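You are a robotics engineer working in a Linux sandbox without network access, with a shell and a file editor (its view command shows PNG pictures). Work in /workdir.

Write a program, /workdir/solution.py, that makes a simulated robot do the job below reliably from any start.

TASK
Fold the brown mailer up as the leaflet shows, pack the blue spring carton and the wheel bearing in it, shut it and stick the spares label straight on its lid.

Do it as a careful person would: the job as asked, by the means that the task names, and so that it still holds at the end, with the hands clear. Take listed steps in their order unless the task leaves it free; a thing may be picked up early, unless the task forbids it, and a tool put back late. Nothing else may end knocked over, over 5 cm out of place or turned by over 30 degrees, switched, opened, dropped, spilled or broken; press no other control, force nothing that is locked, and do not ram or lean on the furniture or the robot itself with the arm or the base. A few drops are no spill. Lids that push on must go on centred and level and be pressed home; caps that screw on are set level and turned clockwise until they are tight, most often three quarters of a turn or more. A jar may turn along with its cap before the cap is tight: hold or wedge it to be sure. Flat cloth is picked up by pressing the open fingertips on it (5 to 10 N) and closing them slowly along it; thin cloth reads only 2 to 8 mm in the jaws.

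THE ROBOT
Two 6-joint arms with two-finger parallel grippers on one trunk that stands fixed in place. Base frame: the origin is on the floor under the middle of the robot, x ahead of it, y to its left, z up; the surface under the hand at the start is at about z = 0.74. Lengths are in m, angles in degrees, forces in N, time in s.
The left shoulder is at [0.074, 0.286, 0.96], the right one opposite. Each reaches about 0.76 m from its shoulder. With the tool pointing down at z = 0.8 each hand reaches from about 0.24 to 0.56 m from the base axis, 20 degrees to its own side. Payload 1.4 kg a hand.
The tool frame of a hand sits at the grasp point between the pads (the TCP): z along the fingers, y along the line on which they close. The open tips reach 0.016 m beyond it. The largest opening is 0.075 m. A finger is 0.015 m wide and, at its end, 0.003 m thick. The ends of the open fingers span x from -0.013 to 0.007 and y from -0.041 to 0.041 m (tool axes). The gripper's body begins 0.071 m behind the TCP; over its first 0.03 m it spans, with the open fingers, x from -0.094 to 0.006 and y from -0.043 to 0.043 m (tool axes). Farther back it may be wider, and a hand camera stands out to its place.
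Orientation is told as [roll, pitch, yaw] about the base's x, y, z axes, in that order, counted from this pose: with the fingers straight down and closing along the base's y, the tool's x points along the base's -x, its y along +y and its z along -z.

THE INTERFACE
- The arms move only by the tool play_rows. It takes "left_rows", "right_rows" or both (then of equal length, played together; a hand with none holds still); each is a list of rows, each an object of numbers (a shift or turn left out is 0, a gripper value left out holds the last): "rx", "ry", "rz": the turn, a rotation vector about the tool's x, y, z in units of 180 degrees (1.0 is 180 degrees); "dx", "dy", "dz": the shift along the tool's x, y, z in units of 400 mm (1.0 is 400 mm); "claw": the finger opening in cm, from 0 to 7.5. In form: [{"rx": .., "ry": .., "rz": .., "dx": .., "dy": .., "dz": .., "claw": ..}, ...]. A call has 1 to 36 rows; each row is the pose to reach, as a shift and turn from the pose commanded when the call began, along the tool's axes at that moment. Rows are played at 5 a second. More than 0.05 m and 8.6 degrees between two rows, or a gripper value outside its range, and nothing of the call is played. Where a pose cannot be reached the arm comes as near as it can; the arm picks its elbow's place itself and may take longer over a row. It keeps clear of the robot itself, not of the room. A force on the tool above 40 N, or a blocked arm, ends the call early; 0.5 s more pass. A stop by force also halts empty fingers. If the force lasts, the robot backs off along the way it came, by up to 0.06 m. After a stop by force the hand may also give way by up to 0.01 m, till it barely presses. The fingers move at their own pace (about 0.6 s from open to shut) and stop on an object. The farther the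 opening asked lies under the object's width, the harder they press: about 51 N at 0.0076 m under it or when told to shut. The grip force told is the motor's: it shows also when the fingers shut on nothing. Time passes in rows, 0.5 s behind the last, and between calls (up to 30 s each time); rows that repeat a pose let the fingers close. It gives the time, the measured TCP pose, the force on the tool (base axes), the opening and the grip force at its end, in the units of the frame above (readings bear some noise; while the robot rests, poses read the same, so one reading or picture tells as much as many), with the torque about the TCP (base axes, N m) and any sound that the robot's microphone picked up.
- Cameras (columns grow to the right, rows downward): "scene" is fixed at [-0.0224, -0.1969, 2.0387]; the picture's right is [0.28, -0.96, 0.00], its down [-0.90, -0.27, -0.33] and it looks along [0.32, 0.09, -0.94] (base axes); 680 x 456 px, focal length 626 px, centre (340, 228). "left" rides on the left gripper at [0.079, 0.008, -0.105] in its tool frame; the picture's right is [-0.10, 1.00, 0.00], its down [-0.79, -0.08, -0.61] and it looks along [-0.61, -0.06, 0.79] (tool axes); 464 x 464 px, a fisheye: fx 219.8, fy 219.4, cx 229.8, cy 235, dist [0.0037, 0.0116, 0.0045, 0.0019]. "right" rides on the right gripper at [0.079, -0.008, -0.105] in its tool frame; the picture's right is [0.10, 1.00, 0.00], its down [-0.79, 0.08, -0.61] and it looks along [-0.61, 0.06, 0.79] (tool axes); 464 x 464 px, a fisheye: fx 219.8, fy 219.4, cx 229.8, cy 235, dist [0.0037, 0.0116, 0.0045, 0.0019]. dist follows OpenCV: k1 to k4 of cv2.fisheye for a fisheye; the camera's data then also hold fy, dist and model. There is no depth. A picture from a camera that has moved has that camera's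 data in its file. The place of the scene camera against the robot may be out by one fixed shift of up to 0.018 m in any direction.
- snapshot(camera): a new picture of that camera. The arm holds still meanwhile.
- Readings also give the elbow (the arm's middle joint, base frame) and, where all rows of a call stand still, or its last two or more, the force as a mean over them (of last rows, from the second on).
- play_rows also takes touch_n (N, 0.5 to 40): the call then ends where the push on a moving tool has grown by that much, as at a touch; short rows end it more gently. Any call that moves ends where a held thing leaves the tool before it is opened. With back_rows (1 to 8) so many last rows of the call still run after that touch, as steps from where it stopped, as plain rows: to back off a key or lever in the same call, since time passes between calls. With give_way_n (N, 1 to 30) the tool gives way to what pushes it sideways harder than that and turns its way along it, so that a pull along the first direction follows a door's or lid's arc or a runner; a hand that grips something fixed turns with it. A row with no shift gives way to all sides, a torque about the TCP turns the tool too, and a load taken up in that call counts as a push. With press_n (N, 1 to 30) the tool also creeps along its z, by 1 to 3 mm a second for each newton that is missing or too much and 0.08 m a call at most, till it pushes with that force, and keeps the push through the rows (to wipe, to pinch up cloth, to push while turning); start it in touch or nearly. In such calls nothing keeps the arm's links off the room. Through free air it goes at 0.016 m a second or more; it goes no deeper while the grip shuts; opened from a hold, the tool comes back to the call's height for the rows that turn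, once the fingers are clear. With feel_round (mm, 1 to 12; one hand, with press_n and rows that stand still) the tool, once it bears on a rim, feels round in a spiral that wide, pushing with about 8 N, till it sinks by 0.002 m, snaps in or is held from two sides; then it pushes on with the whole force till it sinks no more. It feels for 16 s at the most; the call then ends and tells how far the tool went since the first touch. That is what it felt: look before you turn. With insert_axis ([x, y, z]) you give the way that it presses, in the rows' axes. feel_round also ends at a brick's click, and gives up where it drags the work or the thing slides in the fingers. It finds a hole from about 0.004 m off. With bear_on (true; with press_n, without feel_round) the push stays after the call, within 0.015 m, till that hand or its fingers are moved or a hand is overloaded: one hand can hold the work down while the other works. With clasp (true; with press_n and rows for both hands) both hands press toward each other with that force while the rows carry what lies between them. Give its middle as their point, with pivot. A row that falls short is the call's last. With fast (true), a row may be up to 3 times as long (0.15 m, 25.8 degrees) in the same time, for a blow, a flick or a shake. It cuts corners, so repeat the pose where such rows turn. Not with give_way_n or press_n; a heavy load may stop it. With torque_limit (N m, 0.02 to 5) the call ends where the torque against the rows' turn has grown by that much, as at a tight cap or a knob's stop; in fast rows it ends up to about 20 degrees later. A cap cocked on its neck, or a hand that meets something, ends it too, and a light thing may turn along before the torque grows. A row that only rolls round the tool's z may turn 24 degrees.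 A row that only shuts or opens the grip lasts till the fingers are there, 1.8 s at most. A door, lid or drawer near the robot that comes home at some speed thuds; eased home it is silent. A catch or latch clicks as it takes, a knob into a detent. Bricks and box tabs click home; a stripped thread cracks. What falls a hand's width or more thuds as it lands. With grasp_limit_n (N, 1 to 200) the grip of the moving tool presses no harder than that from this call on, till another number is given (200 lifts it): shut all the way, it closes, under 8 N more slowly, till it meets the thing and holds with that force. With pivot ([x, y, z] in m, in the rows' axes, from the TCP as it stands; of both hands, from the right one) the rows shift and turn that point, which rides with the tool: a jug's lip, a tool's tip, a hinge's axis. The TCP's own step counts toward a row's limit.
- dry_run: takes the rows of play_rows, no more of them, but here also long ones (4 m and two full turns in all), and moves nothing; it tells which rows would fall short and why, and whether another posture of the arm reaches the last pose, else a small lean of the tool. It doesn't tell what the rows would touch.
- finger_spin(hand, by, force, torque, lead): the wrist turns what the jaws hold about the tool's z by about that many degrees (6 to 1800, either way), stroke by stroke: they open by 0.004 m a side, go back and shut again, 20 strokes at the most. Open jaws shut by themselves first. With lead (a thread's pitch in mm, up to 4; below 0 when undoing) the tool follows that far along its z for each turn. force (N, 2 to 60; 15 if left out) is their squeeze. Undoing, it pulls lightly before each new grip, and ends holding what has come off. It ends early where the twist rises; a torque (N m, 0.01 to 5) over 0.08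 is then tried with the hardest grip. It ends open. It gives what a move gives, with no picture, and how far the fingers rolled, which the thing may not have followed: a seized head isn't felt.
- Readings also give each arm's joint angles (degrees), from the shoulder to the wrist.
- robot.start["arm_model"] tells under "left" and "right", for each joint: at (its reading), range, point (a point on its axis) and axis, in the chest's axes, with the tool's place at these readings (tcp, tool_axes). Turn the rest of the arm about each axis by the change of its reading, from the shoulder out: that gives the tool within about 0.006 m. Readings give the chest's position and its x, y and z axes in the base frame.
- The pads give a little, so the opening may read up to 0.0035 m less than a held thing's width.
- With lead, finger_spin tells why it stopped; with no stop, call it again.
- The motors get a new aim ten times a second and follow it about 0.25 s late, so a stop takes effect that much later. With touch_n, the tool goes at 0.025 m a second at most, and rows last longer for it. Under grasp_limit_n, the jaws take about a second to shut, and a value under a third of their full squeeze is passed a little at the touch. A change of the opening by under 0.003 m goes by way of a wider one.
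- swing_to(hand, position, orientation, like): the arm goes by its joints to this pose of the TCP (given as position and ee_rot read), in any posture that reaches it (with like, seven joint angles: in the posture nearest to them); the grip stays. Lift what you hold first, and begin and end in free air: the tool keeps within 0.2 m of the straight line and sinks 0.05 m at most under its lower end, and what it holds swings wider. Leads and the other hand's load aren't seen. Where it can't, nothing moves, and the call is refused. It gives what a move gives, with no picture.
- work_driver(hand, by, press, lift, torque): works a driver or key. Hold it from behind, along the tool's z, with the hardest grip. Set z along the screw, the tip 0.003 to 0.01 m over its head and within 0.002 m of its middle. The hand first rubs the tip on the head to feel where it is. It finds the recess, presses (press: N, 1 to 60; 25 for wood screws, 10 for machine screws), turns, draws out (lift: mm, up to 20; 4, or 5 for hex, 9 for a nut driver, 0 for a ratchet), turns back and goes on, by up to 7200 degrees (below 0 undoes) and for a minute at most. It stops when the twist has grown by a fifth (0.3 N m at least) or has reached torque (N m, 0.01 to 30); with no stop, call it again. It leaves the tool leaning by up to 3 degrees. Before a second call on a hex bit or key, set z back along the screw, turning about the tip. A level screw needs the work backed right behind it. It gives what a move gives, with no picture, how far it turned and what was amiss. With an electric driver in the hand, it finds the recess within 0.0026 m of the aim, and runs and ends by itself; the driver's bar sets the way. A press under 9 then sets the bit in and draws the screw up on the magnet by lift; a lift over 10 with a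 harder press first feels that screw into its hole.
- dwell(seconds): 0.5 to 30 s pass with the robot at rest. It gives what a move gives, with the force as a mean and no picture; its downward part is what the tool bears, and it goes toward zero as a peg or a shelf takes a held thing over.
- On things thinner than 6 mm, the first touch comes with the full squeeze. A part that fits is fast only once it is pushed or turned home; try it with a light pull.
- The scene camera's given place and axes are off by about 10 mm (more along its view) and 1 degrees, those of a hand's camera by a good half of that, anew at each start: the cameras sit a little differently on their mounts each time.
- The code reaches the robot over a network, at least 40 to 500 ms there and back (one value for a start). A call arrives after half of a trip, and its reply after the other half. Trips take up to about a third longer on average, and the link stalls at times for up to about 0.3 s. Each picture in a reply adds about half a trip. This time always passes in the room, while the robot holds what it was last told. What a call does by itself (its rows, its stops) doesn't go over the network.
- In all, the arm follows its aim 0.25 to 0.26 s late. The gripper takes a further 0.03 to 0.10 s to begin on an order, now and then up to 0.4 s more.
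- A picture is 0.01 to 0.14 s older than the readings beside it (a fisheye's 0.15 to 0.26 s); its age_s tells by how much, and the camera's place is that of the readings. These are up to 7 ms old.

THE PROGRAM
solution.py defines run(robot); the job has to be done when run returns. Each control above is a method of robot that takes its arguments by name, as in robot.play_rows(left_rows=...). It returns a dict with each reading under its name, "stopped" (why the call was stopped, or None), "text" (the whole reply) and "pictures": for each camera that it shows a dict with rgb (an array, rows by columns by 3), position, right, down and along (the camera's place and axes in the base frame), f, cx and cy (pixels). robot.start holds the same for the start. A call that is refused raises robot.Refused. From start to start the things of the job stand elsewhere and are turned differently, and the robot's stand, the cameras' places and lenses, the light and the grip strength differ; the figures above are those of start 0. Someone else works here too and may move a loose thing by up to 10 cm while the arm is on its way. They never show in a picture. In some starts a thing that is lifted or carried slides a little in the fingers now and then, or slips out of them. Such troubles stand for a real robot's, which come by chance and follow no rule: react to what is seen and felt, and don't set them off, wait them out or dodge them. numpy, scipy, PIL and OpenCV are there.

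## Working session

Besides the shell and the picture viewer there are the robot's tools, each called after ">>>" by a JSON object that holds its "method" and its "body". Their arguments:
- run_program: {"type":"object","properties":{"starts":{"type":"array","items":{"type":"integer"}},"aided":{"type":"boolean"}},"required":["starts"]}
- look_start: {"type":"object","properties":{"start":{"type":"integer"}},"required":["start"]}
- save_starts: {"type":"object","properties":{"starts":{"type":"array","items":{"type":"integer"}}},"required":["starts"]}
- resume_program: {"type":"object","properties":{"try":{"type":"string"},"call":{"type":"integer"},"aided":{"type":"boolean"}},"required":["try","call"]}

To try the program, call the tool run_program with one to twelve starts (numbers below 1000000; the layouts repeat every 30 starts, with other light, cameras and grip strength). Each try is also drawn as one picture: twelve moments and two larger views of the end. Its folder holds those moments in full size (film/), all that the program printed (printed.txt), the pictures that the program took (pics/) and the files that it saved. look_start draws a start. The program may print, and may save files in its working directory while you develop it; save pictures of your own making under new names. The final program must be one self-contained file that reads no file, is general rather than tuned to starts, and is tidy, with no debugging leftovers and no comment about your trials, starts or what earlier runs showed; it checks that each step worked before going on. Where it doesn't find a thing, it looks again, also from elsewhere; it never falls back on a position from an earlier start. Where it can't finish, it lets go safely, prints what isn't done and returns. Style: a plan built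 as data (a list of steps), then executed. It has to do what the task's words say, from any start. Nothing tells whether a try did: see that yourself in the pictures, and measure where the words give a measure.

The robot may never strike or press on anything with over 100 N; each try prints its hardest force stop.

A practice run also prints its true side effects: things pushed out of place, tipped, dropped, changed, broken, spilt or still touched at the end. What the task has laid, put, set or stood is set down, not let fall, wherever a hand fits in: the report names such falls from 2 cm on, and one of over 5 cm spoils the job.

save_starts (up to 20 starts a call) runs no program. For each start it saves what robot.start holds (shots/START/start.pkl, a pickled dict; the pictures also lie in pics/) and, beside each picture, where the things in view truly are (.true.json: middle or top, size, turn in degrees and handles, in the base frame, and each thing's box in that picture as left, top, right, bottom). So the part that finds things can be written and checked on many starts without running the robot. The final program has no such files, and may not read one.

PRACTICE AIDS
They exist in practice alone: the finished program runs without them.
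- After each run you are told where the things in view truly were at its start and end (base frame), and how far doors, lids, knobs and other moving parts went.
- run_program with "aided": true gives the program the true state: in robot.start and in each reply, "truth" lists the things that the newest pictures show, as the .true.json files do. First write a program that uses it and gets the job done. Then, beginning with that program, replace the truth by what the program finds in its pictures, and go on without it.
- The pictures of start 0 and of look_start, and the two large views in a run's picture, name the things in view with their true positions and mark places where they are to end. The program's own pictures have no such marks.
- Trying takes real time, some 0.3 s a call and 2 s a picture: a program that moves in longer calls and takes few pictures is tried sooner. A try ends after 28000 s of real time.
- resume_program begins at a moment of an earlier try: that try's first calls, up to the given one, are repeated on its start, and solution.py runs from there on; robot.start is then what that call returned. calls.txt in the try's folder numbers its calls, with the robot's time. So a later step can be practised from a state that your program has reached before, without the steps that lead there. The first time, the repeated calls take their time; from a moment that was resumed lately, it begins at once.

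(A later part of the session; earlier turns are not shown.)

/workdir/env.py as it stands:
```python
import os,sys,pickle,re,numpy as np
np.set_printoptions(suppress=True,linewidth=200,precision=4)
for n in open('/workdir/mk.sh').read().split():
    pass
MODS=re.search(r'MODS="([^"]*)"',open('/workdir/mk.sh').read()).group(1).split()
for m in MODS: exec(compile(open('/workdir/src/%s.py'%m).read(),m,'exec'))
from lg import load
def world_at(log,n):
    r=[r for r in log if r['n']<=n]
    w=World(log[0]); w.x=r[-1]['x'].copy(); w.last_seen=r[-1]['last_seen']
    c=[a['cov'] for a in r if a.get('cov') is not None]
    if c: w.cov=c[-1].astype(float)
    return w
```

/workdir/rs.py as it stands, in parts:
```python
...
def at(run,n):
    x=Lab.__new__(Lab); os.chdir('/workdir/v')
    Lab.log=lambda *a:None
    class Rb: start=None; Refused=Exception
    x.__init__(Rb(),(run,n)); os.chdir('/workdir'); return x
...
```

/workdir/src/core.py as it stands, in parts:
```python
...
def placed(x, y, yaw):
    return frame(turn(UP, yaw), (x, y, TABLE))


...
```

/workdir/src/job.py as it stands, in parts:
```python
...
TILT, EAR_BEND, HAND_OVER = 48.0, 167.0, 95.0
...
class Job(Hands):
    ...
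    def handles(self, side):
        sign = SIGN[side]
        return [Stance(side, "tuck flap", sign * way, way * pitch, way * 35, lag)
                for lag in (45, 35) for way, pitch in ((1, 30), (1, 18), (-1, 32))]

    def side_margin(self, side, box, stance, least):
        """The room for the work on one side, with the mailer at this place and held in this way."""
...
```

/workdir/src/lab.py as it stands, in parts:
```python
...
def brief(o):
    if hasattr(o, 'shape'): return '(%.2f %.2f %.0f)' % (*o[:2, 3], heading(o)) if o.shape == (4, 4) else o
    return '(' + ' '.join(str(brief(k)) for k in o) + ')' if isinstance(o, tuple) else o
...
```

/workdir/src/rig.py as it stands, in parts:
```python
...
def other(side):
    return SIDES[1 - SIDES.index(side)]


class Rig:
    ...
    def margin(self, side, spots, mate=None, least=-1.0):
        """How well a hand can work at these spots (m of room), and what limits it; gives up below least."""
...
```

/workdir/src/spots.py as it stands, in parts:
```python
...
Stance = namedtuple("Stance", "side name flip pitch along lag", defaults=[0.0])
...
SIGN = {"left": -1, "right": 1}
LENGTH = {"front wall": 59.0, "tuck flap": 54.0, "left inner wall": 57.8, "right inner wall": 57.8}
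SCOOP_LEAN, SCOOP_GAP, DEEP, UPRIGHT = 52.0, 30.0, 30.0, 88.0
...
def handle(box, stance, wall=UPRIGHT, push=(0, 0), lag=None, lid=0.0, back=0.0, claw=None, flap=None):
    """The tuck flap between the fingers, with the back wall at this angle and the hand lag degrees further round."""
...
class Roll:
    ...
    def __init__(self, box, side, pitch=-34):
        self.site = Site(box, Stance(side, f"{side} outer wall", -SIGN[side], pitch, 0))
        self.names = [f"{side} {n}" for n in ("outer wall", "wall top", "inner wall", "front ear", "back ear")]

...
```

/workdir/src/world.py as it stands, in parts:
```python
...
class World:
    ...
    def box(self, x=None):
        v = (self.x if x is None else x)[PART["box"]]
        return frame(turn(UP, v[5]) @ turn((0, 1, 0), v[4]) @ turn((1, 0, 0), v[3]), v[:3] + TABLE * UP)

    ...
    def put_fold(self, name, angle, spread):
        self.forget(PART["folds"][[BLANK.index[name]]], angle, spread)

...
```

```bash
cd /workdir && cat src/moves.py src/job.py
```

```text
# ------------------------------------------------------------- working the card

class Fail(Exception):
    """A step can't be done."""


class Hands(Rig):
    """The moves that the steps of the job are made of."""

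    holder = held_box = None

    def choose(self, options, judge, enough=0.025, least=0.002):
        """The first option with room enough, else the one with the most; None if none has any."""
        best, self.chosen = None, (least, "none")
        for option in options:
            room = judge(option, self.chosen[0])
            if room[0] > self.chosen[0]:
                best, self.chosen = option, room
            if room[0] >= enough:
                break
        return best

    @staticmethod
    def worst(least, *tests):
        """The least room of several tests, taken in turn till one falls below least."""
        out = (1.0, "")
        for test in tests:
            out = min(out, test())
            if out[0] < least:
                break
        return out

    def balls_at(self, side, spot, gap=0.003):
        return self.balls(side, self.world.readings_for(side, spot.pose), gap)

    def fits(self, boxes, folds=None):
        """The least distance of the mailer, at these places, from the other things."""
        rims = np.vstack([BLANK.rim(self.world.supposing(box, folds or {}))[::2] for box in boxes])
        return min([(trunk_distance(rims).min(), "trunk")] + [(b.distance(rims).min(), b.name) for b in self.things.values()])

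    def site(self, stance):
        return Site(self.world.box(), stance)

    def stances(self, name, pitches, alongs=(0,), sides=SIDES):
        return [Stance(s, name, f, p, a) for p, a, s, f in product(pitches, alongs, sides, (1, -1))]

    def look(self, camera):
        """Take a picture and fit the mailer and the arm to it."""
        shot = self.shoot(camera)
        x, cov, edges, fit = follow_edges(self.world, shot)
        self.fitted = fit.sum(), len(fit)
        if fit.sum() > 25:
            self.world.absorb(x, cov)
        return shot

    def expect(self, folds, spread):
        for name, angle in folds.items():
            self.world.put_fold(name, angle, spread)

    def go(self, side, spot, rest=2):
        if not self.travel(side, spot, rest):
            raise Fail(f"the {side} hand can't get to its place")

    def park(self, side):
        if apart(self.tool(side), parking(side))[0] > 0.05:
            self.go(side, Spot(parking(side)), 0)

    def dwell(self, seconds):
        self.reply = self.robot.dwell(seconds=seconds)

    def shifted(self, side, up=0.0, back=0.0, claw=None):
        """The hand's present pose, raised and drawn back along its fingers (mm)."""
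        tool = self.tool(side)
        return Spot(frame(None, (up * UP - back * tool[:3, 2]) / 1000) @ tool, claw=None if claw is None else claw / 1000)

    def insist(self, side, spots, *args, **options):
        """A move through which the card may spring from between the fingers, which stops a call."""
        for spot in spots:
            self.move(side, [spot], *args, **options) or self.move(side, [spot], *args, **options)

    def holds_card(self, side):
        return 0.001 < self.gap(side) < 0.005

    def prise(self, stance, roll):
        """Pinch a flat flap's edge against a finger pressed on its crease, and tilt it up a little."""
        side = stance.side
        self.go(side, self.site(stance).prising(14, -3.5, 74, claw=74))
        self.look(side)
        site = self.site(stance)
        if self.move(side, [site.prising(0, -3.5, 74), site.prising(0, -3.5, 74, 21)], 0.006, 2.5):
            self.move(side, [site.prising(0, -3.5, 70, 21, 0)], rest=4, grasp_limit_n=16)
            for angle in (8, roll):
                if self.gap(side) > 0.04:
                    self.move(side, [site.prising(0, angle, self.gap(side) * 1000, 22.5 - 0.19 * angle)], 0.012, 5, 0)
        self.move(side, [self.shifted(side, 3, 0, 74), self.shifted(side, 3, 12), self.shifted(side, 10, 30)], 0.015, 4)
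        self.world.loosen_box(0.004, 1.5)
        self.expect({stance.name: max(5.0, self.world.fold(stance.name))}, 4)

    def scoop(self, stance):
        """Slide the lower finger under a prised flap's edge, shut, and turn the flap up."""
        side = stance.side
        self.go(side, self.site(stance).scooping(-14, 14))
        self.look(side)
        self.move(side, [self.site(stance).scooping(-8, 4.5)], 0.004, 2.5)
        self.look(side)
        site, radius = self.site(stance), LENGTH[stance.name] - 11
        self.move(side, [site.scooping(8, 4, 1), site.scooping(14, 4.5, 1)], 0.004, 2.5)
        self.move(side, [site.spot(radius * 0.83, radius * 0.6, SCOOP_LEAN, claw=0)], rest=4, grasp_limit_n=200)
        if self.holds_card(side):
            self.move(side, [site.on(a, radius, 4) for a in steps(LOWEST, 72, 10)], 0.015)
            self.expect({stance.name: 30}, 8)
        self.move(side, [site.on(42, radius, 1), site.on(42, radius, claw=36), site.on(42, 75)], 0.015)
        self.world.loosen_box(0.008, 2.5)

    def grasp(self, stance):
        """Take a raised flap deep between the fingers."""
        side = stance.side
        angle = max(LOWEST, self.world.fold(stance.name))
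        self.go(side, self.site(stance).on(angle, 74, claw=SCOOP_GAP, folds={}))
        self.look(side)
        site, angle = self.site(stance), max(LOWEST, self.world.fold(stance.name))
        self.move(side, [site.on(angle, 70, folds={}), site.on(angle, folds={})], 0.012)
        self.move(side, [site.on(angle, claw=0)], rest=4, grasp_limit_n=200)
        if not self.holds_card(side):
            raise Fail(f"the {side} hand missed the {stance.name}")
        self.holder, self.held_box = stance, site.box
        return site, angle

    def bend(self, site, first, last, press=4.0):
        return self.move(site.stance.side, [site.on(a, press=press) for a in steps(first, last, 10)], 0.015, rest=2)

    def release(self, site, angle):
        self.move(site.stance.side, [site.on(angle, DEEP + 2, claw=36), site.on(angle, 76)], 0.012)
        self.holder = None

    def handle_now(self, stance, back=0.0, claw=None):
        """The spot that takes the tuck flap where it stands, on the raised lid."""
        wall, lid, flap = map(self.world.fold, ("back wall", "lid", "tuck flap"))
        return handle(self.world.box(), stance, wall, lag=UPRIGHT + stance.lag - wall - lid, lid=lid, back=back,
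                      claw=claw, flap=flap)

    def take_handle(self, stance):
        """Take the tuck flap on the raised lid and hold the back wall upright by it."""
        side = stance.side
        self.go(side, self.handle_now(stance, 55, 50))
        self.look(side)
        self.move(side, [self.handle_now(stance, 45), self.handle_now(stance)], 0.012)
        self.move(side, [self.handle_now(stance, claw=0)], rest=4, grasp_limit_n=200)
        if not self.holds_card(side):
            raise Fail(f"the {side} hand missed the tuck flap")
        self.holder, self.held_box = stance, self.world.box()
        self.hold_down()
        self.expect({"back wall": UPRIGHT, "lid": 0, "tuck flap": stance.lag}, 3)

    def hold_down(self, press=6.0, wall=UPRIGHT):
        self.move(self.holder.side, [holding(self.held_box, self.holder, press, wall)], 0.012, 5, 2)

    def let_go(self):
        side, stance = self.holder.side, self.holder
        self.hold_down(0)
        if stance.name == "front wall":
            self.release(Site(self.held_box, stance), UPRIGHT)
        else:
            self.move(side, [handle(self.held_box, stance, claw=56, back=3), handle(self.held_box, stance, back=55)], 0.012)
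            self.expect({"back wall": 84, "lid": 2, "tuck flap": 0.57 * stance.lag}, 5)
        self.holder = None
        self.world.loosen_box(0.002, 1)

    def shift_box(self, goal):
        """The holding hand slides the mailer to another place."""
        motion = goal @ inverse(self.world.box())
        if np.greater(apart(goal, self.world.box()), (0.008, 3)).any():
            start, self.held_box = self.held_box, motion @ self.held_box
            way = [raised(blend(start, self.held_box, s), 3) for s in np.linspace(0, 1, 5)]
            self.move(self.holder.side, [holding(b, self.holder) for b in way + [self.held_box]], 0.015, 5)
            self.world.put_box(*goal[:2, 3], heading(goal), 0.007, 3)

    def sweep_path(self, box, name, stick, last, folds=None):
        return [sweeping(self.world, box, name, stick, a, 12 * (a == 0), folds=folds) for a in steps(0, last, 42)]

    def sweep(self, side, name, stick, last, push):
        """Push an ear or a wing round with the shut fingers, far enough for it to stay square."""
        def spot(angle, off=0.0, force=0.0):
            return sweeping(self.world, self.world.box(), name, stick, angle, off, force)

        self.go(side, spot(self.world.fold(name), 40))
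        self.look(side)
        first = self.world.fold(name)
        self.move(side, [spot(first, 16), spot(first, 2)], 0.012)
        self.move(side, [spot(a, 0, push) for a in steps(first, 120, 12)], 0.012, 5, 0)
        self.move(side, [spot(a, 0, push) for a in steps(120, last, 12)[1:]], 0.012, 5, 12)
        self.move(side, [spot(a) for a in steps(last, 80, 14)] + [spot(80, 8)], 0.02, rest=0)
        self.move(side, [self.shifted(side, 30, 25)], 0.02)
        self.expect({name: settled(last)}, 5)

    def take(self, name, grip):
        """Lift a loose thing with the left hand; grip is the hand's pose in the thing's frame."""
        thing, width = self.things.pop(name), ITEMS[name][1]
        self.go("left", Spot(raised(thing.pose, 50) @ grip, claw=0.074))
        self.move("left", [Spot(thing.pose @ grip)], 0.008, rest=2)
        self.move("left", [Spot(thing.pose @ grip, claw=0)], rest=5, grasp_limit_n=25)
        self.move("left", [self.shifted("left", 60)], 0.02)
        return abs(self.gap("left") - width) < 0.006

    def put(self, name, grip, pose, height=50):
        self.go("left", Spot(raised(pose, height) @ grip))
        self.move("left", [Spot(pose @ grip, force=(0, 0, -2))], 0.006, rest=2)
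        self.move("left", [Spot(pose @ grip, claw=ITEMS[name][1] + 0.01)], rest=2)
        self.move("left", [self.shifted("left", height)], 0.015)
        self.things[name] = Block(name, pose, ITEMS[name])


# ------------------------------------------------------------------- the steps

SIDE_PLACES = {"right": [(x, y, yaw) for y in (0.16, 0.19, 0.13, 0.22) for x in (0.44, 0.41, 0.47) for yaw in (-92, -100, -84)],
               "left": [(x, y, yaw) for y in (0.01, 0.04, -0.02, 0.07) for x in (0.44, 0.41, 0.47) for yaw in (-76, -84, -68)]}
BACK_WAYS = [(Stance("left", "tuck flap", 1, pitch, along), slant) for along in (-30, -15, 0) for pitch in (-38, -33)
             for slant in ((0, -32, 40), (10, -36, 40))]
TILT, EAR_BEND, HAND_OVER = 48.0, 167.0, 95.0


def arc_lag(wall):
    return float(np.interp(wall, (0, 40, 95, 148), (LOWEST, 20, 4, 0)))


class Job(Hands):
    def pick_up(self, name, sides=SIDES):
        along = (35, -35) if name == "front wall" else (0,)
        stance = self.choose(self.stances(name, (-15, -25, -5), along, sides),
                             lambda s, least: self.margin(s.side, self.site(s).pick_up_path(), None, least))
        if stance is None:
            raise Fail(f"no hand can get at the {name}")
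        self.park(other(stance.side))
        for attempt in range(6):
            if self.world.fold(name) > 20:
                return stance
            if self.world.fold(name) < 7.5:
                self.prise(stance, 17 + 2 * attempt)
            else:
                self.scoop(stance)
            self.look(stance.side)
        raise Fail(f"the {name} stays flat")

    def drag(self, stance, poses):
        site, angle = self.grasp(stance)
        spots = [Site(raised(p, 3), stance).on(80) for p in (site.box, *poses)]
        self.move(stance.side, spots + [Site(poses[-1], stance).on(max(angle, 45))], 0.015, 5)
        self.world.put_box(*poses[-1][:2, 3], heading(poses[-1]), 0.008, 3)
        self.release(Site(poses[-1], stance), max(angle, 45))
        self.expect({stance.name: 38}, 6)

    def raise_front(self):
        name = "front wall"
        stance = self.choose(self.stances(name, (-25, -15, -32), (0, 30, -30)),
                             lambda s, least: self.margin(s.side, self.site(s).bend_path(LOWEST, 148), None, least), 0.018)
        self.park(other(stance.side))
        site, angle = self.grasp(stance)
        self.bend(site, angle, 148)
        self.dwell(30)
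        self.bend(site, 148, UPRIGHT, 1)
        self.release(site, UPRIGHT)
        self.expect({name: UPRIGHT, "left front ear": -8, "right front ear": -8}, 4)
        self.world.loosen_box(0.004, 1.5)

    def back_margin(self, box, stance, slant, least):
        """The room for swinging the back wall up, with the mailer at this place."""
        state = {"front wall": UPRIGHT}
        swing = [Site(box, stance).on(LOWEST, 74)] + [handle(box, stance, a, lag=arc_lag(a)) for a in steps(0, 148, 37)]
        finger = assuming([floor_finger(box, *slant, 3, 9), floor_finger(box, *slant, 75)],
                          {**state, "back wall": HAND_OVER - 5, "lid": 7, "tuck flap": 5})
        return self.worst(least, lambda: self.margin("left", assuming(swing, state), None, least), lambda: self.margin(
            "right", finger, self.balls_at("left", handle(box, stance, HAND_OVER, lag=arc_lag(HAND_OVER))), least))

    def raise_back(self):
        """Swing the lid over by its tuck flap, while the other hand keeps the floor down at first."""
        def arc(wall, along=0.0, across=0.0):
            cos, sin = cos_sin(wall)
            return handle(box, stance, wall, (along * cos - across * sin, along * sin + across * cos), arc_lag(wall))

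        def finger(height, press=0.0):
            return floor_finger(self.world.box(), *slant, height, press)

        stance, slant = self.choose(BACK_WAYS, lambda o, least: self.back_margin(self.world.box(), *o, least), 0.015)
        site, angle = self.grasp(stance)
        box = site.box
        self.bend(site, angle, LOWEST, 1)
        self.go("right", finger(75))
        self.look("right")
        self.move("right", [finger(16)], 0.015)
        self.look("right")
        self.move("right", [finger(3), finger(3, 9)], 0.005, 2.5)
        self.move("left", [arc(a, 1.5, 1.5) for a in steps(0, HAND_OVER - 8, 6)] + [arc(HAND_OVER, -7, 1.8)], 0.015, rest=2)
        self.expect({"back wall": HAND_OVER - 5, "lid": 7, "tuck flap": 5}, 4)
        self.move("right", [finger(3), finger(16), finger(75)], 0.02, rest=0)
        self.park("right")
        self.move("left", [arc(a, np.interp(a, (100, 148), (-6, -1.5)), 1.4) for a in steps(HAND_OVER + 4, 148, 6)], 0.015)
        self.dwell(30)
        self.move("left", [handle(box, stance, a, (0, -1.5), np.interp(a, (86, 148), (20, 0))) for a in steps(148, 86, 6)], 0.02)
        self.move("left", [self.shifted("left", 0, 0, 36), self.shifted("left", 0, 45)], 0.012)
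        self.holder = None
        self.expect({"back wall": 81, "lid": 2, "tuck flap": 21, "left back ear": -1, "right back ear": -1}, 4)
        self.world.loosen_box(0.005, 2)

    def handles(self, side):
        sign = SIGN[side]
        return [Stance(side, "tuck flap", sign * way, way * pitch, way * 35, lag)
                for lag in (45, 35) for way, pitch in ((1, 30), (1, 18), (-1, 32))]

    def side_margin(self, side, box, stance, least):
        """The room for the work on one side, with the mailer at this place and held in this way."""
        ears = {f"{side} front ear": 88, f"{side} back ear": 88}
        state = {"back wall": UPRIGHT, "lid": 0, "tuck flap": stance.lag}
        mate = self.balls_at(stance.side, holding(box, stance))
        held = [holding(box, stance, 6), handle(box, stance, back=55, claw=50), holding(tipped(box, side, TILT), stance)]
        held[-1].folds[f"{side} outer wall"] = TILT
        return self.worst(
            least, lambda: self.fits([box]), lambda: self.margin(stance.side, held, None, least),
            lambda: self.margin(side, self.sweep_path(box, f"{side} back ear", STICKS["back ear"][0], EAR_BEND, state), mate, least),
            lambda: self.margin(side, self.sweep_path(box, f"{side} front ear", STICKS["front ear"][0], EAR_BEND, state), None, least),
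            lambda: self.margin(side, assuming(Roll(box, side).outline(), {**state, **ears}), mate, least))

    def place_for(self, side):
        options = [(placed(*p), s) for p in SIDE_PLACES[side] for s in self.handles(other(side))]
        option = self.choose(options, lambda o, least: self.side_margin(side, *o, least), 0.0145)
        if option is None:
            raise Fail(f"there is no room to fold the {side} side")
        return option

    def fold_ear(self, side, end):
        self.sweep(side, f"{side} {end} ear", STICKS[f"{end} ear"][0], EAR_BEND, 1.4)

    def first_ears(self):
        box, stance = self.place_for("right")
        self.grasp(Stance("left", "front wall", -1, -35, -55))
        self.shift_box(box)
        self.hold_down(9)
        self.look("scene")
        self.fold_ear("right", "front")
        self.let_go()
        self.take_handle(stance)
        self.fold_ear("right", "back")

    def second_ears(self):
        box, stance = self.place_for("left")
        self.shift_box(blend(self.world.box(), box, 0.7))
        self.let_go()
        self.park("left")
        self.look("scene")
        self.take_handle(stance)
        self.shift_box(box)
        self.hold_down()
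        self.look("scene")
        self.fold_ear("left", "back")
        self.fold_ear("left", "front")

    def crease_side(self, side):
        """Tip the mailer over onto a side flap, which then stays raised enough for a finger."""
        self.park(side)
        spots = [holding(tipped(self.held_box, side, a), self.holder) for a in (*steps(0, TILT, 10), *steps(TILT, 0, 10))]
        for spot in spots:
            spot.force = -2.5 * UP
        self.move(self.holder.side, spots[:len(spots) // 2], 0.02, rest=6)
        self.move(self.holder.side, spots[len(spots) // 2:], 0.02, rest=0)
        self.hold_down(7, 86)
        self.expect({f"{side} outer wall": settled(TILT - 5)}, 6)
        self.world.loosen_box(0.005, 2)
        self.look("scene")

    def roll_side(self, side):
        flap = self.world.fold(f"{side} outer wall")
        low = max(flap - 9, 4)
        self.go(side, Roll(self.world.box(), side).under(flap, flap, 152, 0))
        self.look(side)
        roll = Roll(self.world.box(), side)
        self.move(side, [roll.under(low, flap, 142, 0), roll.under(low, flap, 118, 0), roll.under(flap + 10, flap)], 0.012)
        self.move(side, [roll.under(a, flap) for a in steps(flap + 10, 70, 12)], 0.012)
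        self.move(side, roll.opening(), 0.012, rest=2)
        self.hold_down(7, 91)
        self.insist(side, roll.over(), 0.01, rest=1)
        self.insist(side, roll.down(), 0.01, 4, rest=1)
        self.insist(side, roll.shutting(), 0.01, rest=2, grasp_limit_n=35)
        self.dwell(2)
        latched = self.gap(side) < 0.013
        self.insist(side, roll.leaving(), 0.015, rest=2)
        self.expect({name: 90 for name in roll.names}, 2)
        return latched
```

```bash
cd /workdir && cat src/lab.py src/x16.py src/res.py mk.sh rs.py off.py fake.py mont.py
```

```text
import os, pickle, re, sys
START = int(re.search(r'start(\d+)', os.getcwd()).group(1)) if re.search(r'start(\d+)', os.getcwd()) else 0
V = START // 30
L, R = SIDES
TOE = (0.005, 0, TIP)
def cs(a): return np.cos(np.radians(a)), np.sin(np.radians(a))
def brief(o):
    if hasattr(o, 'shape'): return '(%.2f %.2f %.0f)' % (*o[:2, 3], heading(o)) if o.shape == (4, 4) else o
    return '(' + ' '.join(str(brief(k)) for k in o) + ')' if isinstance(o, tuple) else o
class Spy:
    def __init__(s, robot, lab): s.r, s.lab, s.start, s.Refused = robot, lab, robot.start, robot.Refused
    def __getattr__(s, name):
        def call(**kw):
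            s.lab.save(); r = getattr(s.r, name)(**kw); s.lab.n += 1
            if name != 'dry_run': s.lab.log(name, r)
            if 'truth' in r: s.lab.truth = {t['name']: t for t in r['truth']}
            return r
        return call
class Lab(Job):
    def __init__(s, robot, resume=None):
        s.n = 0; s.truth = {}; s.held = set(); s.feed = True; s.strict = True
        if resume:
            run, n = resume; d = '/workdir/runs/%s/' % run; f = open(d + 'states.pkl', 'rb'); s.first = pickle.load(open(d + 'log.pkl', 'rb'))
            while True:
                d = pickle.load(f)
                if d['n'] == n: break
            s.world = World(s.first); s.world.__dict__.update({k: d[k] for k in ('x', 'cov', 'last_seen')})
            s.holder = d.get('holder') and Stance(*d['holder']); s.held_box = d.get('held_box'); s.aim, s.n, s.reply = d['aim'], d['n'], d['reply']; s.things = {k: Block(k, *v) for k, v in d['things'].items()}
            s.truth = {t['name']: t for t in s.reply.get('truth', [])}
        else:
            super().__init__(robot); s.first = robot.start
            s.truth = {t['name']: t for t in robot.start.get('truth', [])}
            for k in SIDES: s.world.see_fingertips(Shot(robot.start['pictures'][k], k, s.world))
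            s.take_truth(True)
        s.robot = Spy(robot, s); s.log('start', s.first)
    def save(s):
        w = s.world
        with open('states.pkl', 'ab') as f: pickle.dump(dict(holder=s.holder and tuple(s.holder), held_box=s.held_box, x=w.x, cov=w.cov, last_seen=w.last_seen, aim=s.aim, n=s.n, reply={k: v for k, v in s.reply.items() if k != 'pictures'}, things={k: (b.pose, b.size) for k, b in s.things.items()}), f)
    def log(s, what, r):
        d = dict(r); d.update(what=what, n=s.n)
        with open('log.pkl', 'ab') as f: pickle.dump(d, f)
    def note(s, *a):
        with open('notes.txt', 'a') as f: print(' '.join(' '.join(map(str, (s.n, *a))).split()).replace('[ ', '['), file=f)
    def ang(s, name):
        t = s.truth.get('brown mailer ' + name)
        return t['now'] if t else s.world.fold(name)
    def true_box(s):
        m = s.truth.get('brown mailer')
        if not m: return None
        A, B = [0j], [complex(*m['centre'][:2])]
        for n, p in (('front wall', (0, -56.5)), ('back wall', (0, 56.5)), ('left outer wall', (-93.3, 0)), ('right outer wall', (93.3, 0))):
            t = s.truth.get('brown mailer ' + n)
            if t: A.append(complex(*p) / 1000); B.append(complex(*t['pivot'][:2]))
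        A, B = np.array(A), np.array(B); z = ((B - B.mean()) * np.conj(A - A.mean())).sum() + 0.008 * np.exp(1j * np.radians(m['yaw'])); z /= abs(z); o = B.mean() - z * A.mean()
        return o.real, o.imag, np.degrees(np.angle(z))
    def take_truth(s, force=False):
        w = s.world; b = s.true_box()
        for n in BLANK.names[1:]:
            if 'brown mailer ' + n in s.truth: w.put_fold(n, s.ang(n), 0.3)
        if b and (force or np.hypot(*(w.x[PART['box']][:2] - b[:2])) > 0.002 or abs(wrap(w.x[PART['box']][5] - b[2])) > 1): w.put_box(*b, 0.001, 0.4)
        for k, n in (('carton', 'blue spring carton'), ('bearing', 'wheel bearing')):
            if n in s.truth and k not in s.held: t = s.truth[n]; s.things[k] = Block(k, frame(turn(UP, t['yaw']), t['centre']), t['size'])
        if 'label feeder' in s.truth: t = s.truth['label feeder']; s.things['feeder'] = Block('feeder', frame(turn(UP, t['yaw']), t['centre']), t['size'])
        if 'spares label' in s.truth and 'feeder' not in s.things:
            t = s.truth['spares label']; Rm = turn(UP, t['yaw']); s.things['feeder'] = Block('feeder', frame(Rm, np.array(t['centre']) + Rm @ (0, 0.038, -0.0375)), (0.12, 0.118, 0.075))
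    def play(s, paths, rest=1, tag=None, **kw):
        ok = super().play(paths, rest, **kw)
        f = sys._getframe(1)
        while f.f_code.co_name in ('move', 'slow', 'both', 'insist'): f = f.f_back
        if f.f_code.co_name != 'travel': tag = tag or f.f_code.co_name[:7]
        for k in s.reply:
            if 'reach' in k or 'stopped ' in k: s.note('!!', k[:10], s.reply[k][:70])
        if s.feed: s.take_truth()
        if tag or not ok: s.state(tag, list(paths))
        if not ok and s.strict > 1: raise Fail('short')
        return ok
    def move(s, side, spots, *a, **kw):
        m = s.margin(side, spots, s.balls(other(side)))
        if m[0] < 0.001: s.note('TIGHT', side[0], '%.0f' % (m[0] * 1000), m[1], sys._getframe(1).f_code.co_name)
        if m[0] < -0.004 and 'joint' in m[1] and s.strict: raise Fail('reach')
        return super().move(side, spots, *a, **kw)
    def choose(s, options, *a, **kw):
        o = super().choose(options, *a, **kw); s.note('chose', sys._getframe(1).f_code.co_name, brief(o), '%.0f %s' % (s.chosen[0] * 1000, s.chosen[1])); return o
    def dwell(s, t): super().dwell(t); s.take_truth(); s.state('dwell')
    def state(s, tag, sides=()):
        r, o, b = s.reply, [], inverse(s.world.box())
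        for side in sides:
            o.append(side[0].upper() + str((carry(b @ s.tool(side), TOE) * 1000).round(0).astype(int)) + 'g%.0f/%.0f' % (r[side + '_finger_gap'] * 1000, r[side + '_gripper_force'])
                     + 'F' + str((b[:3, :3] @ r.get(side + '_mean force', r[side + '_contact_force'])).round(0).astype(int)))
        seen = s.__dict__.setdefault('told', {})
        for n in BLANK.names[1:]:
            a = s.ang(n)
            if abs(a - seen.get(n, 0)) > 1.4: o.append('%s=%.0f' % (''.join(w[0] for w in n.split()), a)); seen[n] = a
        t = s.true_box()
        if t and (np.abs(np.subtract(t, seen.get('box', (0, 0, 0))) * (1000, 1000, 1.5)) > 2).any(): o.append('box %.0f %.0f %.0f' % (t[0] * 1000, t[1] * 1000, t[2])); seen['box'] = t
        if s.truth.get('brown mailer', {}).get('tilt', 0) > 1: o.append('tilt%d' % s.truth['brown mailer']['tilt'])
        for k in r:
            if 'sound' in k or 'heard' in k: o.append(str(r[k])[:60])
        s.note(tag, *o)
    def shoot(s, side):
        sh = super().shoot(side)
        if s.feed: s.take_truth()
        s.before = s.world.x.copy(); return sh
    def look(s, side):
        sh = super().look(side); w = s.world; o = []
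        if side in SIDES:
            d = [(inverse(w.box(v)) @ w.true_tool(side, sh.joints, v, True))[:3, 3] for v in (s.before, w.x)]; o.append(((d[1] - d[0]) * 1000).round(0).astype(int))
        if not s.feed:
            t = s.true_box(); v = w.x[PART['box']]
            if t: o.append('dbox %.0f %.0f %.1f' % ((v[0] - t[0]) * 1000, (v[1] - t[1]) * 1000, wrap(v[5] - t[2])))
            o += ['%s%+.0f' % (''.join(k[0] for k in n.split()), w.fold(n) - s.ang(n)) for n in BLANK.names[1:] if abs(w.fold(n) - s.ang(n)) > 3.5]
        s.note('look', side[0], *s.fitted, *o)
        return sh
    def slow(s, side, spots, step=0.005, swing=2.5, **kw): return s.move(side, spots, step, swing, **kw)
    def both(s, a, b, step=0.03, swing=7, **kw): return s.play({L: s.path(L, a, step, swing), R: s.path(R, b, step, swing)}, **kw)
    def up(s, side, dz, claw=None, back=0):
        T = s.tool(side); return Spot(frame(None, (dz * UP - back * T[:3, 2]) / 1000) @ T, claw=None if claw is None else claw / 1000)
def force_of(x, side, point=TOE):
    ch = x.world.chains[side]; q = x.joints(side); T, J = ch.jacobian(q); tau = np.radians(x.aim[side] - q) * STIFFNESS
    A = J[:3].T + np.cross(J[3:].T, T[:3, :3] @ point); W = 1 / np.array([.4, .6, .5, .08, .06, .06])
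    return (x.world.box()[:3, :3].T @ np.linalg.lstsq(A * W[:, None], tau * W, rcond=None)[0]).round(1)
def run(robot):
    x = Lab(robot, RESUME(START) if 'RESUME' in globals() else None)
    try: job(x)
    except Fail as e: x.note('FAIL', e)
    x.look('scene'); x.save()
FAKE=False
def away(x,name,xy):
    t=x.things[name]; opts=[(y,p,y2) for p in (-15,-28) for y in ((0,180) if name=='carton' else range(0,360,45)) for y2 in (20,60)]
    def goal(o): return frame(turn(UP,o[2]-o[0]),(*xy,t.pose[2,3]))
    del x.things[name]
    o=x.choose(opts,lambda o,l:x.margin(L,[Spot(P@grip_on(name,*o[:2]),claw=.074) for P in (t.pose,goal(o))],None,l)); x.things[name]=t
    x.held.add(name); g=grip_on(name,*o[:2]); x.note(x.take(name,g)); x.put(name,g,goal(o)); x.held.clear()
def front(x):
    x.park(R)
    away(x,'bearing',(.30,.60)); away(x,'carton',(.31,.50))
    st=x.pick_up('tuck flap')
    b=x.world.box(); A=placed(.40,.14,-20); P=[blend(b,A,s) for s in (.25,.5,.75,1)]
    x.drag(x.choose(x.stances('tuck flap',(-25,-15,-35,-42),(0,),[L]),lambda s,l:x.margin(L,[Site(p,s).on(*a) for p in (b,*P) for a in ((38,76),(80,30))],None,l)),P)
    x.pick_up('front wall'); x.raise_front()
def sides(x):
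    x.raise_back(); x.first_ears(); x.crease_side(R); x.note('LATCH',x.roll_side(R)); x.park(R); x.look('scene'); x.state('side1')
    x.second_ears(); x.crease_side(L); x.note('LATCH',x.roll_side(L)); x.park(L); x.let_go(); x.park(R); x.look('scene'); x.state('side2')
def job(x):
    x.things['leaflet']=Block('leaflet',frame(None,(.76,.1,.84)),(.1,.32,.2))
    if 'RESUME' not in globals(): front(x)
    sides(x)
RESUME=lambda s:('024_start5',81)
MODS="core tips mailer world sight clear rig spots moves job lab"
cd /workdir; for m in $MODS "$@"; do cat src/$m.py; done > solution.py; python -m py_compile solution.py
"""Restore the rig at a call of a run: x=at(run,n)"""
from env import *
exec(compile(open('/workdir/src/lab.py').read().split('def run(')[0],'lab','exec'))
def at(run,n):
    x=Lab.__new__(Lab); os.chdir('/workdir/v')
    Lab.log=lambda *a:None
    class Rb: start=None; Refused=Exception
    x.__init__(Rb(),(run,n)); os.chdir('/workdir'); return x
def near(x,side,k=4):
    c,r=x.balls(side); d=BLANK.distances(x.world.panels(),c)-r; b=inverse(x.world.box())
    for i in np.argsort(d.min(1))[:k]:
        j=d[i].argmin(); loc=HAND_CENTRES[j]*1000 if j<len(HAND_CENTRES) else 'arm%d'%j
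        print('  ',BLANK.names[i],'%.0f'%(d[i,j]*1000),'ball',loc,'at',(carry(b,c[j])*1000).round())
from env import *
import time
st=pickle.load(open('/workdir/shots/5/start.pkl','rb'))
class Off(Job):
    def __init__(s):
        s.world=World(st); s.reply=dict(st); s.things={}; s.aim={k:s.joints(k) for k in SIDES}
        s.far={k:s.balls(k,s.world.chains[k].solve(parking(k))) for k in SIDES}
    def set(s,**f):
        for n in BLANK.names[1:]:
            k=''.join(w[0] for w in n.split())
            if k in f: s.world.put_fold(n,f[k],1)
    def at(s,side,spot,gap=0): return s.balls(side,s.world.readings_for(side,spot.pose),gap if spot.claw is None else spot.claw)
x=Off()
def show(m): return '%3.0f %s'%(m[0]*1000,''.join(w[0] for w in m[1].split()).ljust(3))
import json,glob
def truths(s):
    T={}
    for a in glob.glob('/workdir/shots/%d/**/*.true.json'%s,recursive=True):
        j=json.load(open(a)); j=j if isinstance(j,list) else j.get('things',j)
        for t in j: T[t['name']]=t
    return T
"""Offline dry run of solution.py: ideal arm, static truth, no pictures.  python fake.py START [run ck]"""
import sys,os,pickle,glob,json,numpy as np
st=int(sys.argv[1]); d='/workdir/v/fake_start%d'%st; os.makedirs(d,exist_ok=True)
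for f in glob.glob(d+'/*'): os.remove(f)
os.chdir(d); G={}; exec(compile(open('/workdir/solution.py').read(),'solution','exec'),G); globals().update(G)
start=pickle.load(open('/workdir/shots/%d/start.pkl'%(st%30),'rb')); T={}
for a in glob.glob('/workdir/shots/%d/**/*.true.json'%(st%30),recursive=True):
    j=json.load(open(a)); j=j if isinstance(j,list) else j.get('things',j)
    for t in j: T[t['name']]=t
start['truth']=list(T.values())
class Robot:
    Refused=Exception
    def __init__(s): s.start=start; s.r=None; s.t=0
    def play_rows(s,**kw):
        x=LAB[0]; r=dict(x.reply); r.pop('truth',None); r['stopped']=None
        for side in SIDES:
            rows=kw.get(side+'_rows')
            if not rows: continue
            a=rows[-1]; P=x.world.chains[side].forward(x.aim[side])@nudge(np.array([a['dx']*.4,a['dy']*.4,a['dz']*.4,a['rx']*np.pi,a['ry']*np.pi,a['rz']*np.pi]))
            P=x.world.chains[side].forward(LAST.get(side,x.world.chains[side].solve(P)))
            r[side+'_position']=P[:3,3]; r[side+'_ee_rot']=Rotation.from_matrix(P[:3,:3]@DOWN).as_euler('xyz',degrees=True)
            c=[b['claw'] for b in rows if 'claw' in b]
            if c: r[side+'_finger_gap']=c[-1]/100 if c[-1]>0 or 'grasp_limit_n' not in kw or kw['grasp_limit_n']>20 else 0.065
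            if c and c[-1]==0 and 'grasp_limit_n' not in kw and .06<x.gap(side)<.07: r[side+'_finger_gap']=x.gap(side)
        s.t+=.2*len(kw.get('left_rows') or kw['right_rows'])+.8
        return r
    def dwell(s,seconds): return LAB[0].reply
    def dry_run(s,**kw): return {'text':''}
LAB=[]; LAST={}
o=Lab.__init__
def init(s,*a): o(s,*a); LAB.append(s); s.truth={}
Lab.__init__=init; Lab.shoot=lambda s,k:None; Lab.look=lambda s,k:None; Lab.log=lambda *a:None; Lab.state=lambda s,tag,*a:s.note(tag,*[k[0] for k in (a[0] if a else ())]) if '-v' in sys.argv else None
c=Rig.command
def command(s,side,spot,q=None):
    if q is None: LAST[side]=s.world.readings_for(side,spot.pose)
    return c(s,side,spot,q)
def post(cls,name,f):
    o=getattr(cls,name)
    def g(s,*a,**k): r=o(s,*a,**k); f(s,*a); return r
    setattr(cls,name,g)
post(Hands,'prise',lambda s,st,r:s.world.put_fold(st.name,9,1))
post(Hands,'scoop',lambda s,st:s.world.put_fold(st.name,30,1))
mv=Rig.move
def move(s,side,spots,*a,**k):
    r=mv(s,side,spots,*a,**k)
    for n,v in spots[-1].folds.items(): s.world.put_fold(n,v,1)
    return r
Rig.move=move; Hands.holds_card=lambda s,k:True
Lab.set_fake=lambda s:None
Rig.command=command; G['FAKE']=True
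rb=Robot(); G['run'](rb); print(open('notes.txt').read() if os.path.exists('notes.txt') else '', 'sim s ~',round(rb.t),'calls',LAB[0].n)
import sys,glob,cv2,numpy as np
# mont.py run cam first last cols size [x0 y0 x1 y1]
run,cam,a,b,cols,size=sys.argv[1:7]; crop=list(map(int,sys.argv[7:11]))
fs=[f for f in sorted(glob.glob(f'/workdir/runs/{run}/pics/*_{cam}.png')) if int(a)<=int(f.split('/')[-1].split('_')[0])<=int(b)]
ims=[]
for f in fs:
    im=cv2.imread(f)
    if crop: im=im[crop[1]:crop[3],crop[0]:crop[2]]
    k=int(size)/im.shape[1]; im=cv2.resize(im,None,fx=k,fy=k,interpolation=cv2.INTER_AREA if k<1 else cv2.INTER_CUBIC); cv2.putText(im,f.split('/')[-1][:-4],(3,14),0,.45,(0,0,255),1); ims.append(im)
cols=int(cols); ims+=[ims[0]*0]*(-len(ims)%cols)
cv2.imwrite('/workdir/v/a.png',np.vstack([np.hstack(ims[i:i+cols]) for i in range(0,len(ims),cols)]))
```

```bash
cd /workdir
sed -n 1,60p runs/025_start5/notes.txt | cut -c1-200; ls runs/025_start5/pics | tr '\n' ' '
```

```text
81 chose raise_back ((left tuck flap 1 -38 -15 0.0) (10 -36 40)) 14 front wall
83 look l 99 129 [1 -1 1]
84 grasp L[-18 247 18]g30/0F[1 2 -1] fw=88 tf=40 lfe=-8 rfe=-8 box 404 142 -21
85 grasp L[-19 247 20]g2/50F[0 2 0]
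86 bend L[-19 250 19]g2/50F[-1 -3 1] box 406 143 -21
88 look r 213 264 [12 -18 -9]
89 raise_b R[41 -8 18]g0/39F[0 1 1]
90 look r 79 157 [1 0 -1]
91 raise_b R[39 -10 0]g0/39F[1 1 8] fw=86
93 raise_b L[-19 43 196]g2/50F[1 1 7] bw=88 l=8 tf=5
94 raise_b R[40 -42 71]g0/38F[3 5 -2]
96 raise_b L[-18 -105 113]g2/50F[-1 5 2] bw=137 l=12 tf=1 lbe=-2
97 dwell l=11 lbe=-5
98 raise_b L[-19 63 196]g2/50F[0 0 0] bw=84 l=2 tf=20 lbe=-1 box 404 139 -22
99 raise_b L[-47 52 229]g36/0F[0 -1 -1] bw=81
99 chose place_for ((0.41 0.19 -84) (left tuck flap -1 30 35 45)) 12 right lid wing
101 look l 124 174 [1 0 0]
102 grasp L[-54 -60 32]g30/0F[0 -1 0]
103 grasp L[-55 -59 31]g2/50F[-1 0 0]
104 shift_b L[-56 -58 34]g2/50F[0 -1 1] bw=78 box 413 189 -84
105 hold_do L[-56 -59 30]g2/50F[0 0 5] fw=88 box 411 190 -84
106 look s 188 262
108 look r 145 282 [2 -1 -1]
109 sweep R[121 -84 29]g0/39F[1 0 1] rfe=-5
110 sweep R[76 -28 32]g0/38F[4 -4 1] rfe=123
111 sweep R[58 -41 31]g0/39F[1 1 1] rfe=165
112 sweep R[111 -29 26]g0/38F[-2 2 0] rfe=93
113 sweep R[120 -36 75]g0/39F[-1 1 0]
114 hold_do L[-56 -58 31]g2/50F[0 0 0]
115 release L[-56 -61 75]g37/0F[1 0 0]
117 look l 170 247 [2 0 1]
118 take_ha L[-33 83 198]g50/0F[-1 -1 -1]
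119 take_ha L[-40 19 199]g2/50F[0 -1 0] fw=86 bw=91 l=4 tf=36 box 475 192 -85 tilt2
120 hold_do L[-36 41 192]g2/50F[0 -2 6] bw=85 tf=44
122 look r 0 210 [0 0 0]
122 TIGHT r 0 joint 3 sweep
123 !! stopped in the force on the tool passed its limit at 40 N (the readings are from
123 sweep R[131 49 50]g0/39F[-1 4 -2] bw=88 tf=41 box 491 195 -86 tilt2
123 TIGHT r 0 joint 3 sweep
124 sweep R[154 -28 -28]g0/39F[3 5 -7] bw=97 tf=34 rlw=31 box 525 225 -81 tilt2
124 TIGHT r -11 right lid wing sweep
125 sweep R[117 -2 37]g0/38F[8 -6 3] bw=113 l=6 tf=17 rbe=-3 row=3 rwt=2 rlw=83 box 575 265 -77 tilt5
125 TIGHT r -11 right lid wing sweep
126 !! right hand row 1 (row 1: the arm is stretched; short by 0.009 m and 2.0 degrees)
126 !! stopped in the force on the tool passed its limit at 40 N (the readings are from
126 sweep R[128 -13 12]g0/39F[-3 5 -1] box 578 267 -77 tilt5
127 sweep R[133 -39 23]g0/38F[-4 8 -2] bw=103 l=3 tf=26 rlw=77 box 567 256 -76 tilt5
129 crease_ L[97 -31 257]g2/50F[-3 -2 2] bw=110 tf=33 rbe=89 rlw=49 box 571 183 -70 tilt48
130 crease_ L[-27 -29 212]g2/50F[0 -4 2] bw=97 tf=27 rbe=-2 box 570 246 -79 tilt12
131 hold_do L[-26 -18 195]g2/49F[0 -2 1] bw=106 tf=24 box 559 250 -78 tilt4
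132 look s 139 204
134 look r 19 140 [0 0 0]
135 roll_si R[181 7 43]g0/39F[-2 8 -3] rwt=14 tilt4
136 roll_si R[118 0 116]g0/38F[3 -8 1] tilt4
137 roll_si R[116 -6 75]g60/0F[-1 5 -1] rlw=99 box 561 257 -77 tilt4
138 hold_do L[-22 -32 190]g2/50F[-2 3 1] bw=109 rbe=-3 rlw=96 box 561 260 -76 tilt4
139 roll_si R[109 -9 76]g60/0F[4 -3 0] rlw=112 tilt4
140 roll_si R[93 -20 62]g60/0F[1 -1 0] rlw=128 box 564 262 -76 tilt4
141 roll_si R[79 -24 45]g60/0F[3 -3 0] tilt4
141 TIGHT r 0 joint 3 insist
110_left.json 110_left.png 116_right.json 116_right.png 119_right.json 119_right.png 133_left.json 133_left.png 139_scene.json 139_scene.png 141_right.json 141_right.png 151_left.json 151_left.png 157_right.json 157_right.png 168_scene.json 168_scene.png 170_right.json 170_right.png 193_scene.json 193_scene.png 198_scene.json 198_scene.png 200_right.json 200_right.png 206_scene.json 206_scene.png 208_left.json 208_left.png 215_left.json 215_left.png 227_scene.json 227_scene.png 229_left.json 229_left.png 253_scene.json 253_scene.png 254_scene.json 254_scene.png 
```

```bash
cd /workdir && cat > t_a.py <<'E'
from rs import *
x=at('025_start5',97); box=x.held_box; st=x.holder; print(st, brief(box))
for lag in (50,60,68,76):
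  for w in (86,95,105):
    print(lag,w,[ '%.0f %s'%(m[0]*1000,m[1]) for m in [x.margin(L,[handle(box,st,w,(0,-4),lag)])]],end=' ')
  print()
x=at('025_start5',115); box=x.world.box()
for lag in (15,25,35,45,55,70,90,105):
    st=Stance(L,'tuck flap',-1,30,35,lag); m=x.margin(L,[handle(box,st,88,(0,-6))]); print(lag,'%.0f %s'%(m[0]*1000,m[1]))
E
python t_a.py
```

```text
Stance(side='left', name='tuck flap', flip=1, pitch=-38, along=-15, lag=0.0) (0.40 0.14 -21)
50 86 ['44 lid'] 50 95 ['38 joint 5'] 50 105 ['17 joint 5'] 
60 86 ['40 joint 5'] 60 95 ['20 joint 5'] 60 105 ['0 joint 5'] 
68 86 ['26 joint 5'] 68 95 ['6 joint 5'] 68 105 ['-13 joint 5'] 
76 86 ['12 joint 5'] 76 95 ['-6 joint 5'] 76 105 ['-276 joint 4'] 
15 43 left lid wing
25 41 softness
35 40 softness
45 39 softness
55 31 joint 3
70 8 joint 3
90 -341 joint 4
105 -281 joint 4
```

```bash
cd /workdir && cat > t_a.py <<'E'
from rs import *
x=at('025_start5',115); x.things.pop('leaflet',None)
for side,pl in ((R,((.41,.19,-84),(.44,.16,-92))),(L,((.44,.01,-76),(.41,.01,-76),(.44,-.02,-76)))):
  if side==L:
    for n in ('outer wall','wall top','inner wall','front ear','back ear'): x.world.put_fold('right '+n,90,1)
  for p in pl:
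    for st in x.handles(other(side))[:3]:
      print(side,p,st[2:5],[ '%.0f %s'%(m[0]*1000,m[1]) for m in [x.side_margin(side,placed(*p),st._replace(lag=l),-1) for l in (15,25,35,45)]])
E
python t_a.py
```

```text
right (0.41, 0.19, -84) (-1, 30, 35) ['-41 joint 4', '3 joint 4', '12 right lid wing', '12 right lid wing']
right (0.41, 0.19, -84) (-1, 18, 35) ['-56 joint 4', '-43 joint 4', '2 other arm', '-15 other arm']
right (0.41, 0.19, -84) (1, -32, -35) ['-34 joint 4', '-23 joint 4', '-1 other arm', '-10 other arm']
right (0.44, 0.16, -92) (-1, 30, 35) ['-35 joint 4', '-15 joint 4', '-6 feeder', '-6 feeder']
right (0.44, 0.16, -92) (-1, 18, 35) ['-48 joint 4', '-34 joint 4', '-6 feeder', '-16 other arm']
right (0.44, 0.16, -92) (1, -32, -35) ['-29 joint 4', '-17 joint 4', '-6 feeder', '-11 other arm']
left (0.44, 0.01, -76) (1, 30, 35) ['-22 joint 4', '-8 joint 4', '0 joint 3', '0 joint 3']
left (0.44, 0.01, -76) (1, 18, 35) ['-36 joint 4', '-21 joint 4', '-3 joint 4', '-9 other arm']
left (0.44, 0.01, -76) (-1, -32, -35) ['-16 joint 4', '-4 joint 4', '0 joint 3', '-7 other arm']
left (0.41, 0.01, -76) (1, 30, 35) ['-25 joint 4', '-11 joint 4', '-6 trunk', '-6 trunk']
left (0.41, 0.01, -76) (1, 18, 35) ['-40 joint 4', '-26 joint 4', '-8 joint 4', '-10 other arm']
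left (0.41, 0.01, -76) (-1, -32, -35) ['-19 joint 4', '-7 joint 4', '-6 trunk', '-8 other arm']
left (0.44, -0.02, -76) (1, 30, 35) ['-22 joint 4', '-8 joint 4', '0 joint 3', '10 joint 3']
left (0.44, -0.02, -76) (1, 18, 35) ['-36 joint 4', '-21 joint 4', '-2 joint 4', '-10 other arm']
left (0.44, -0.02, -76) (-1, -32, -35) ['-17 joint 4', '-4 joint 4', '0 joint 3', '-8 other arm']
```

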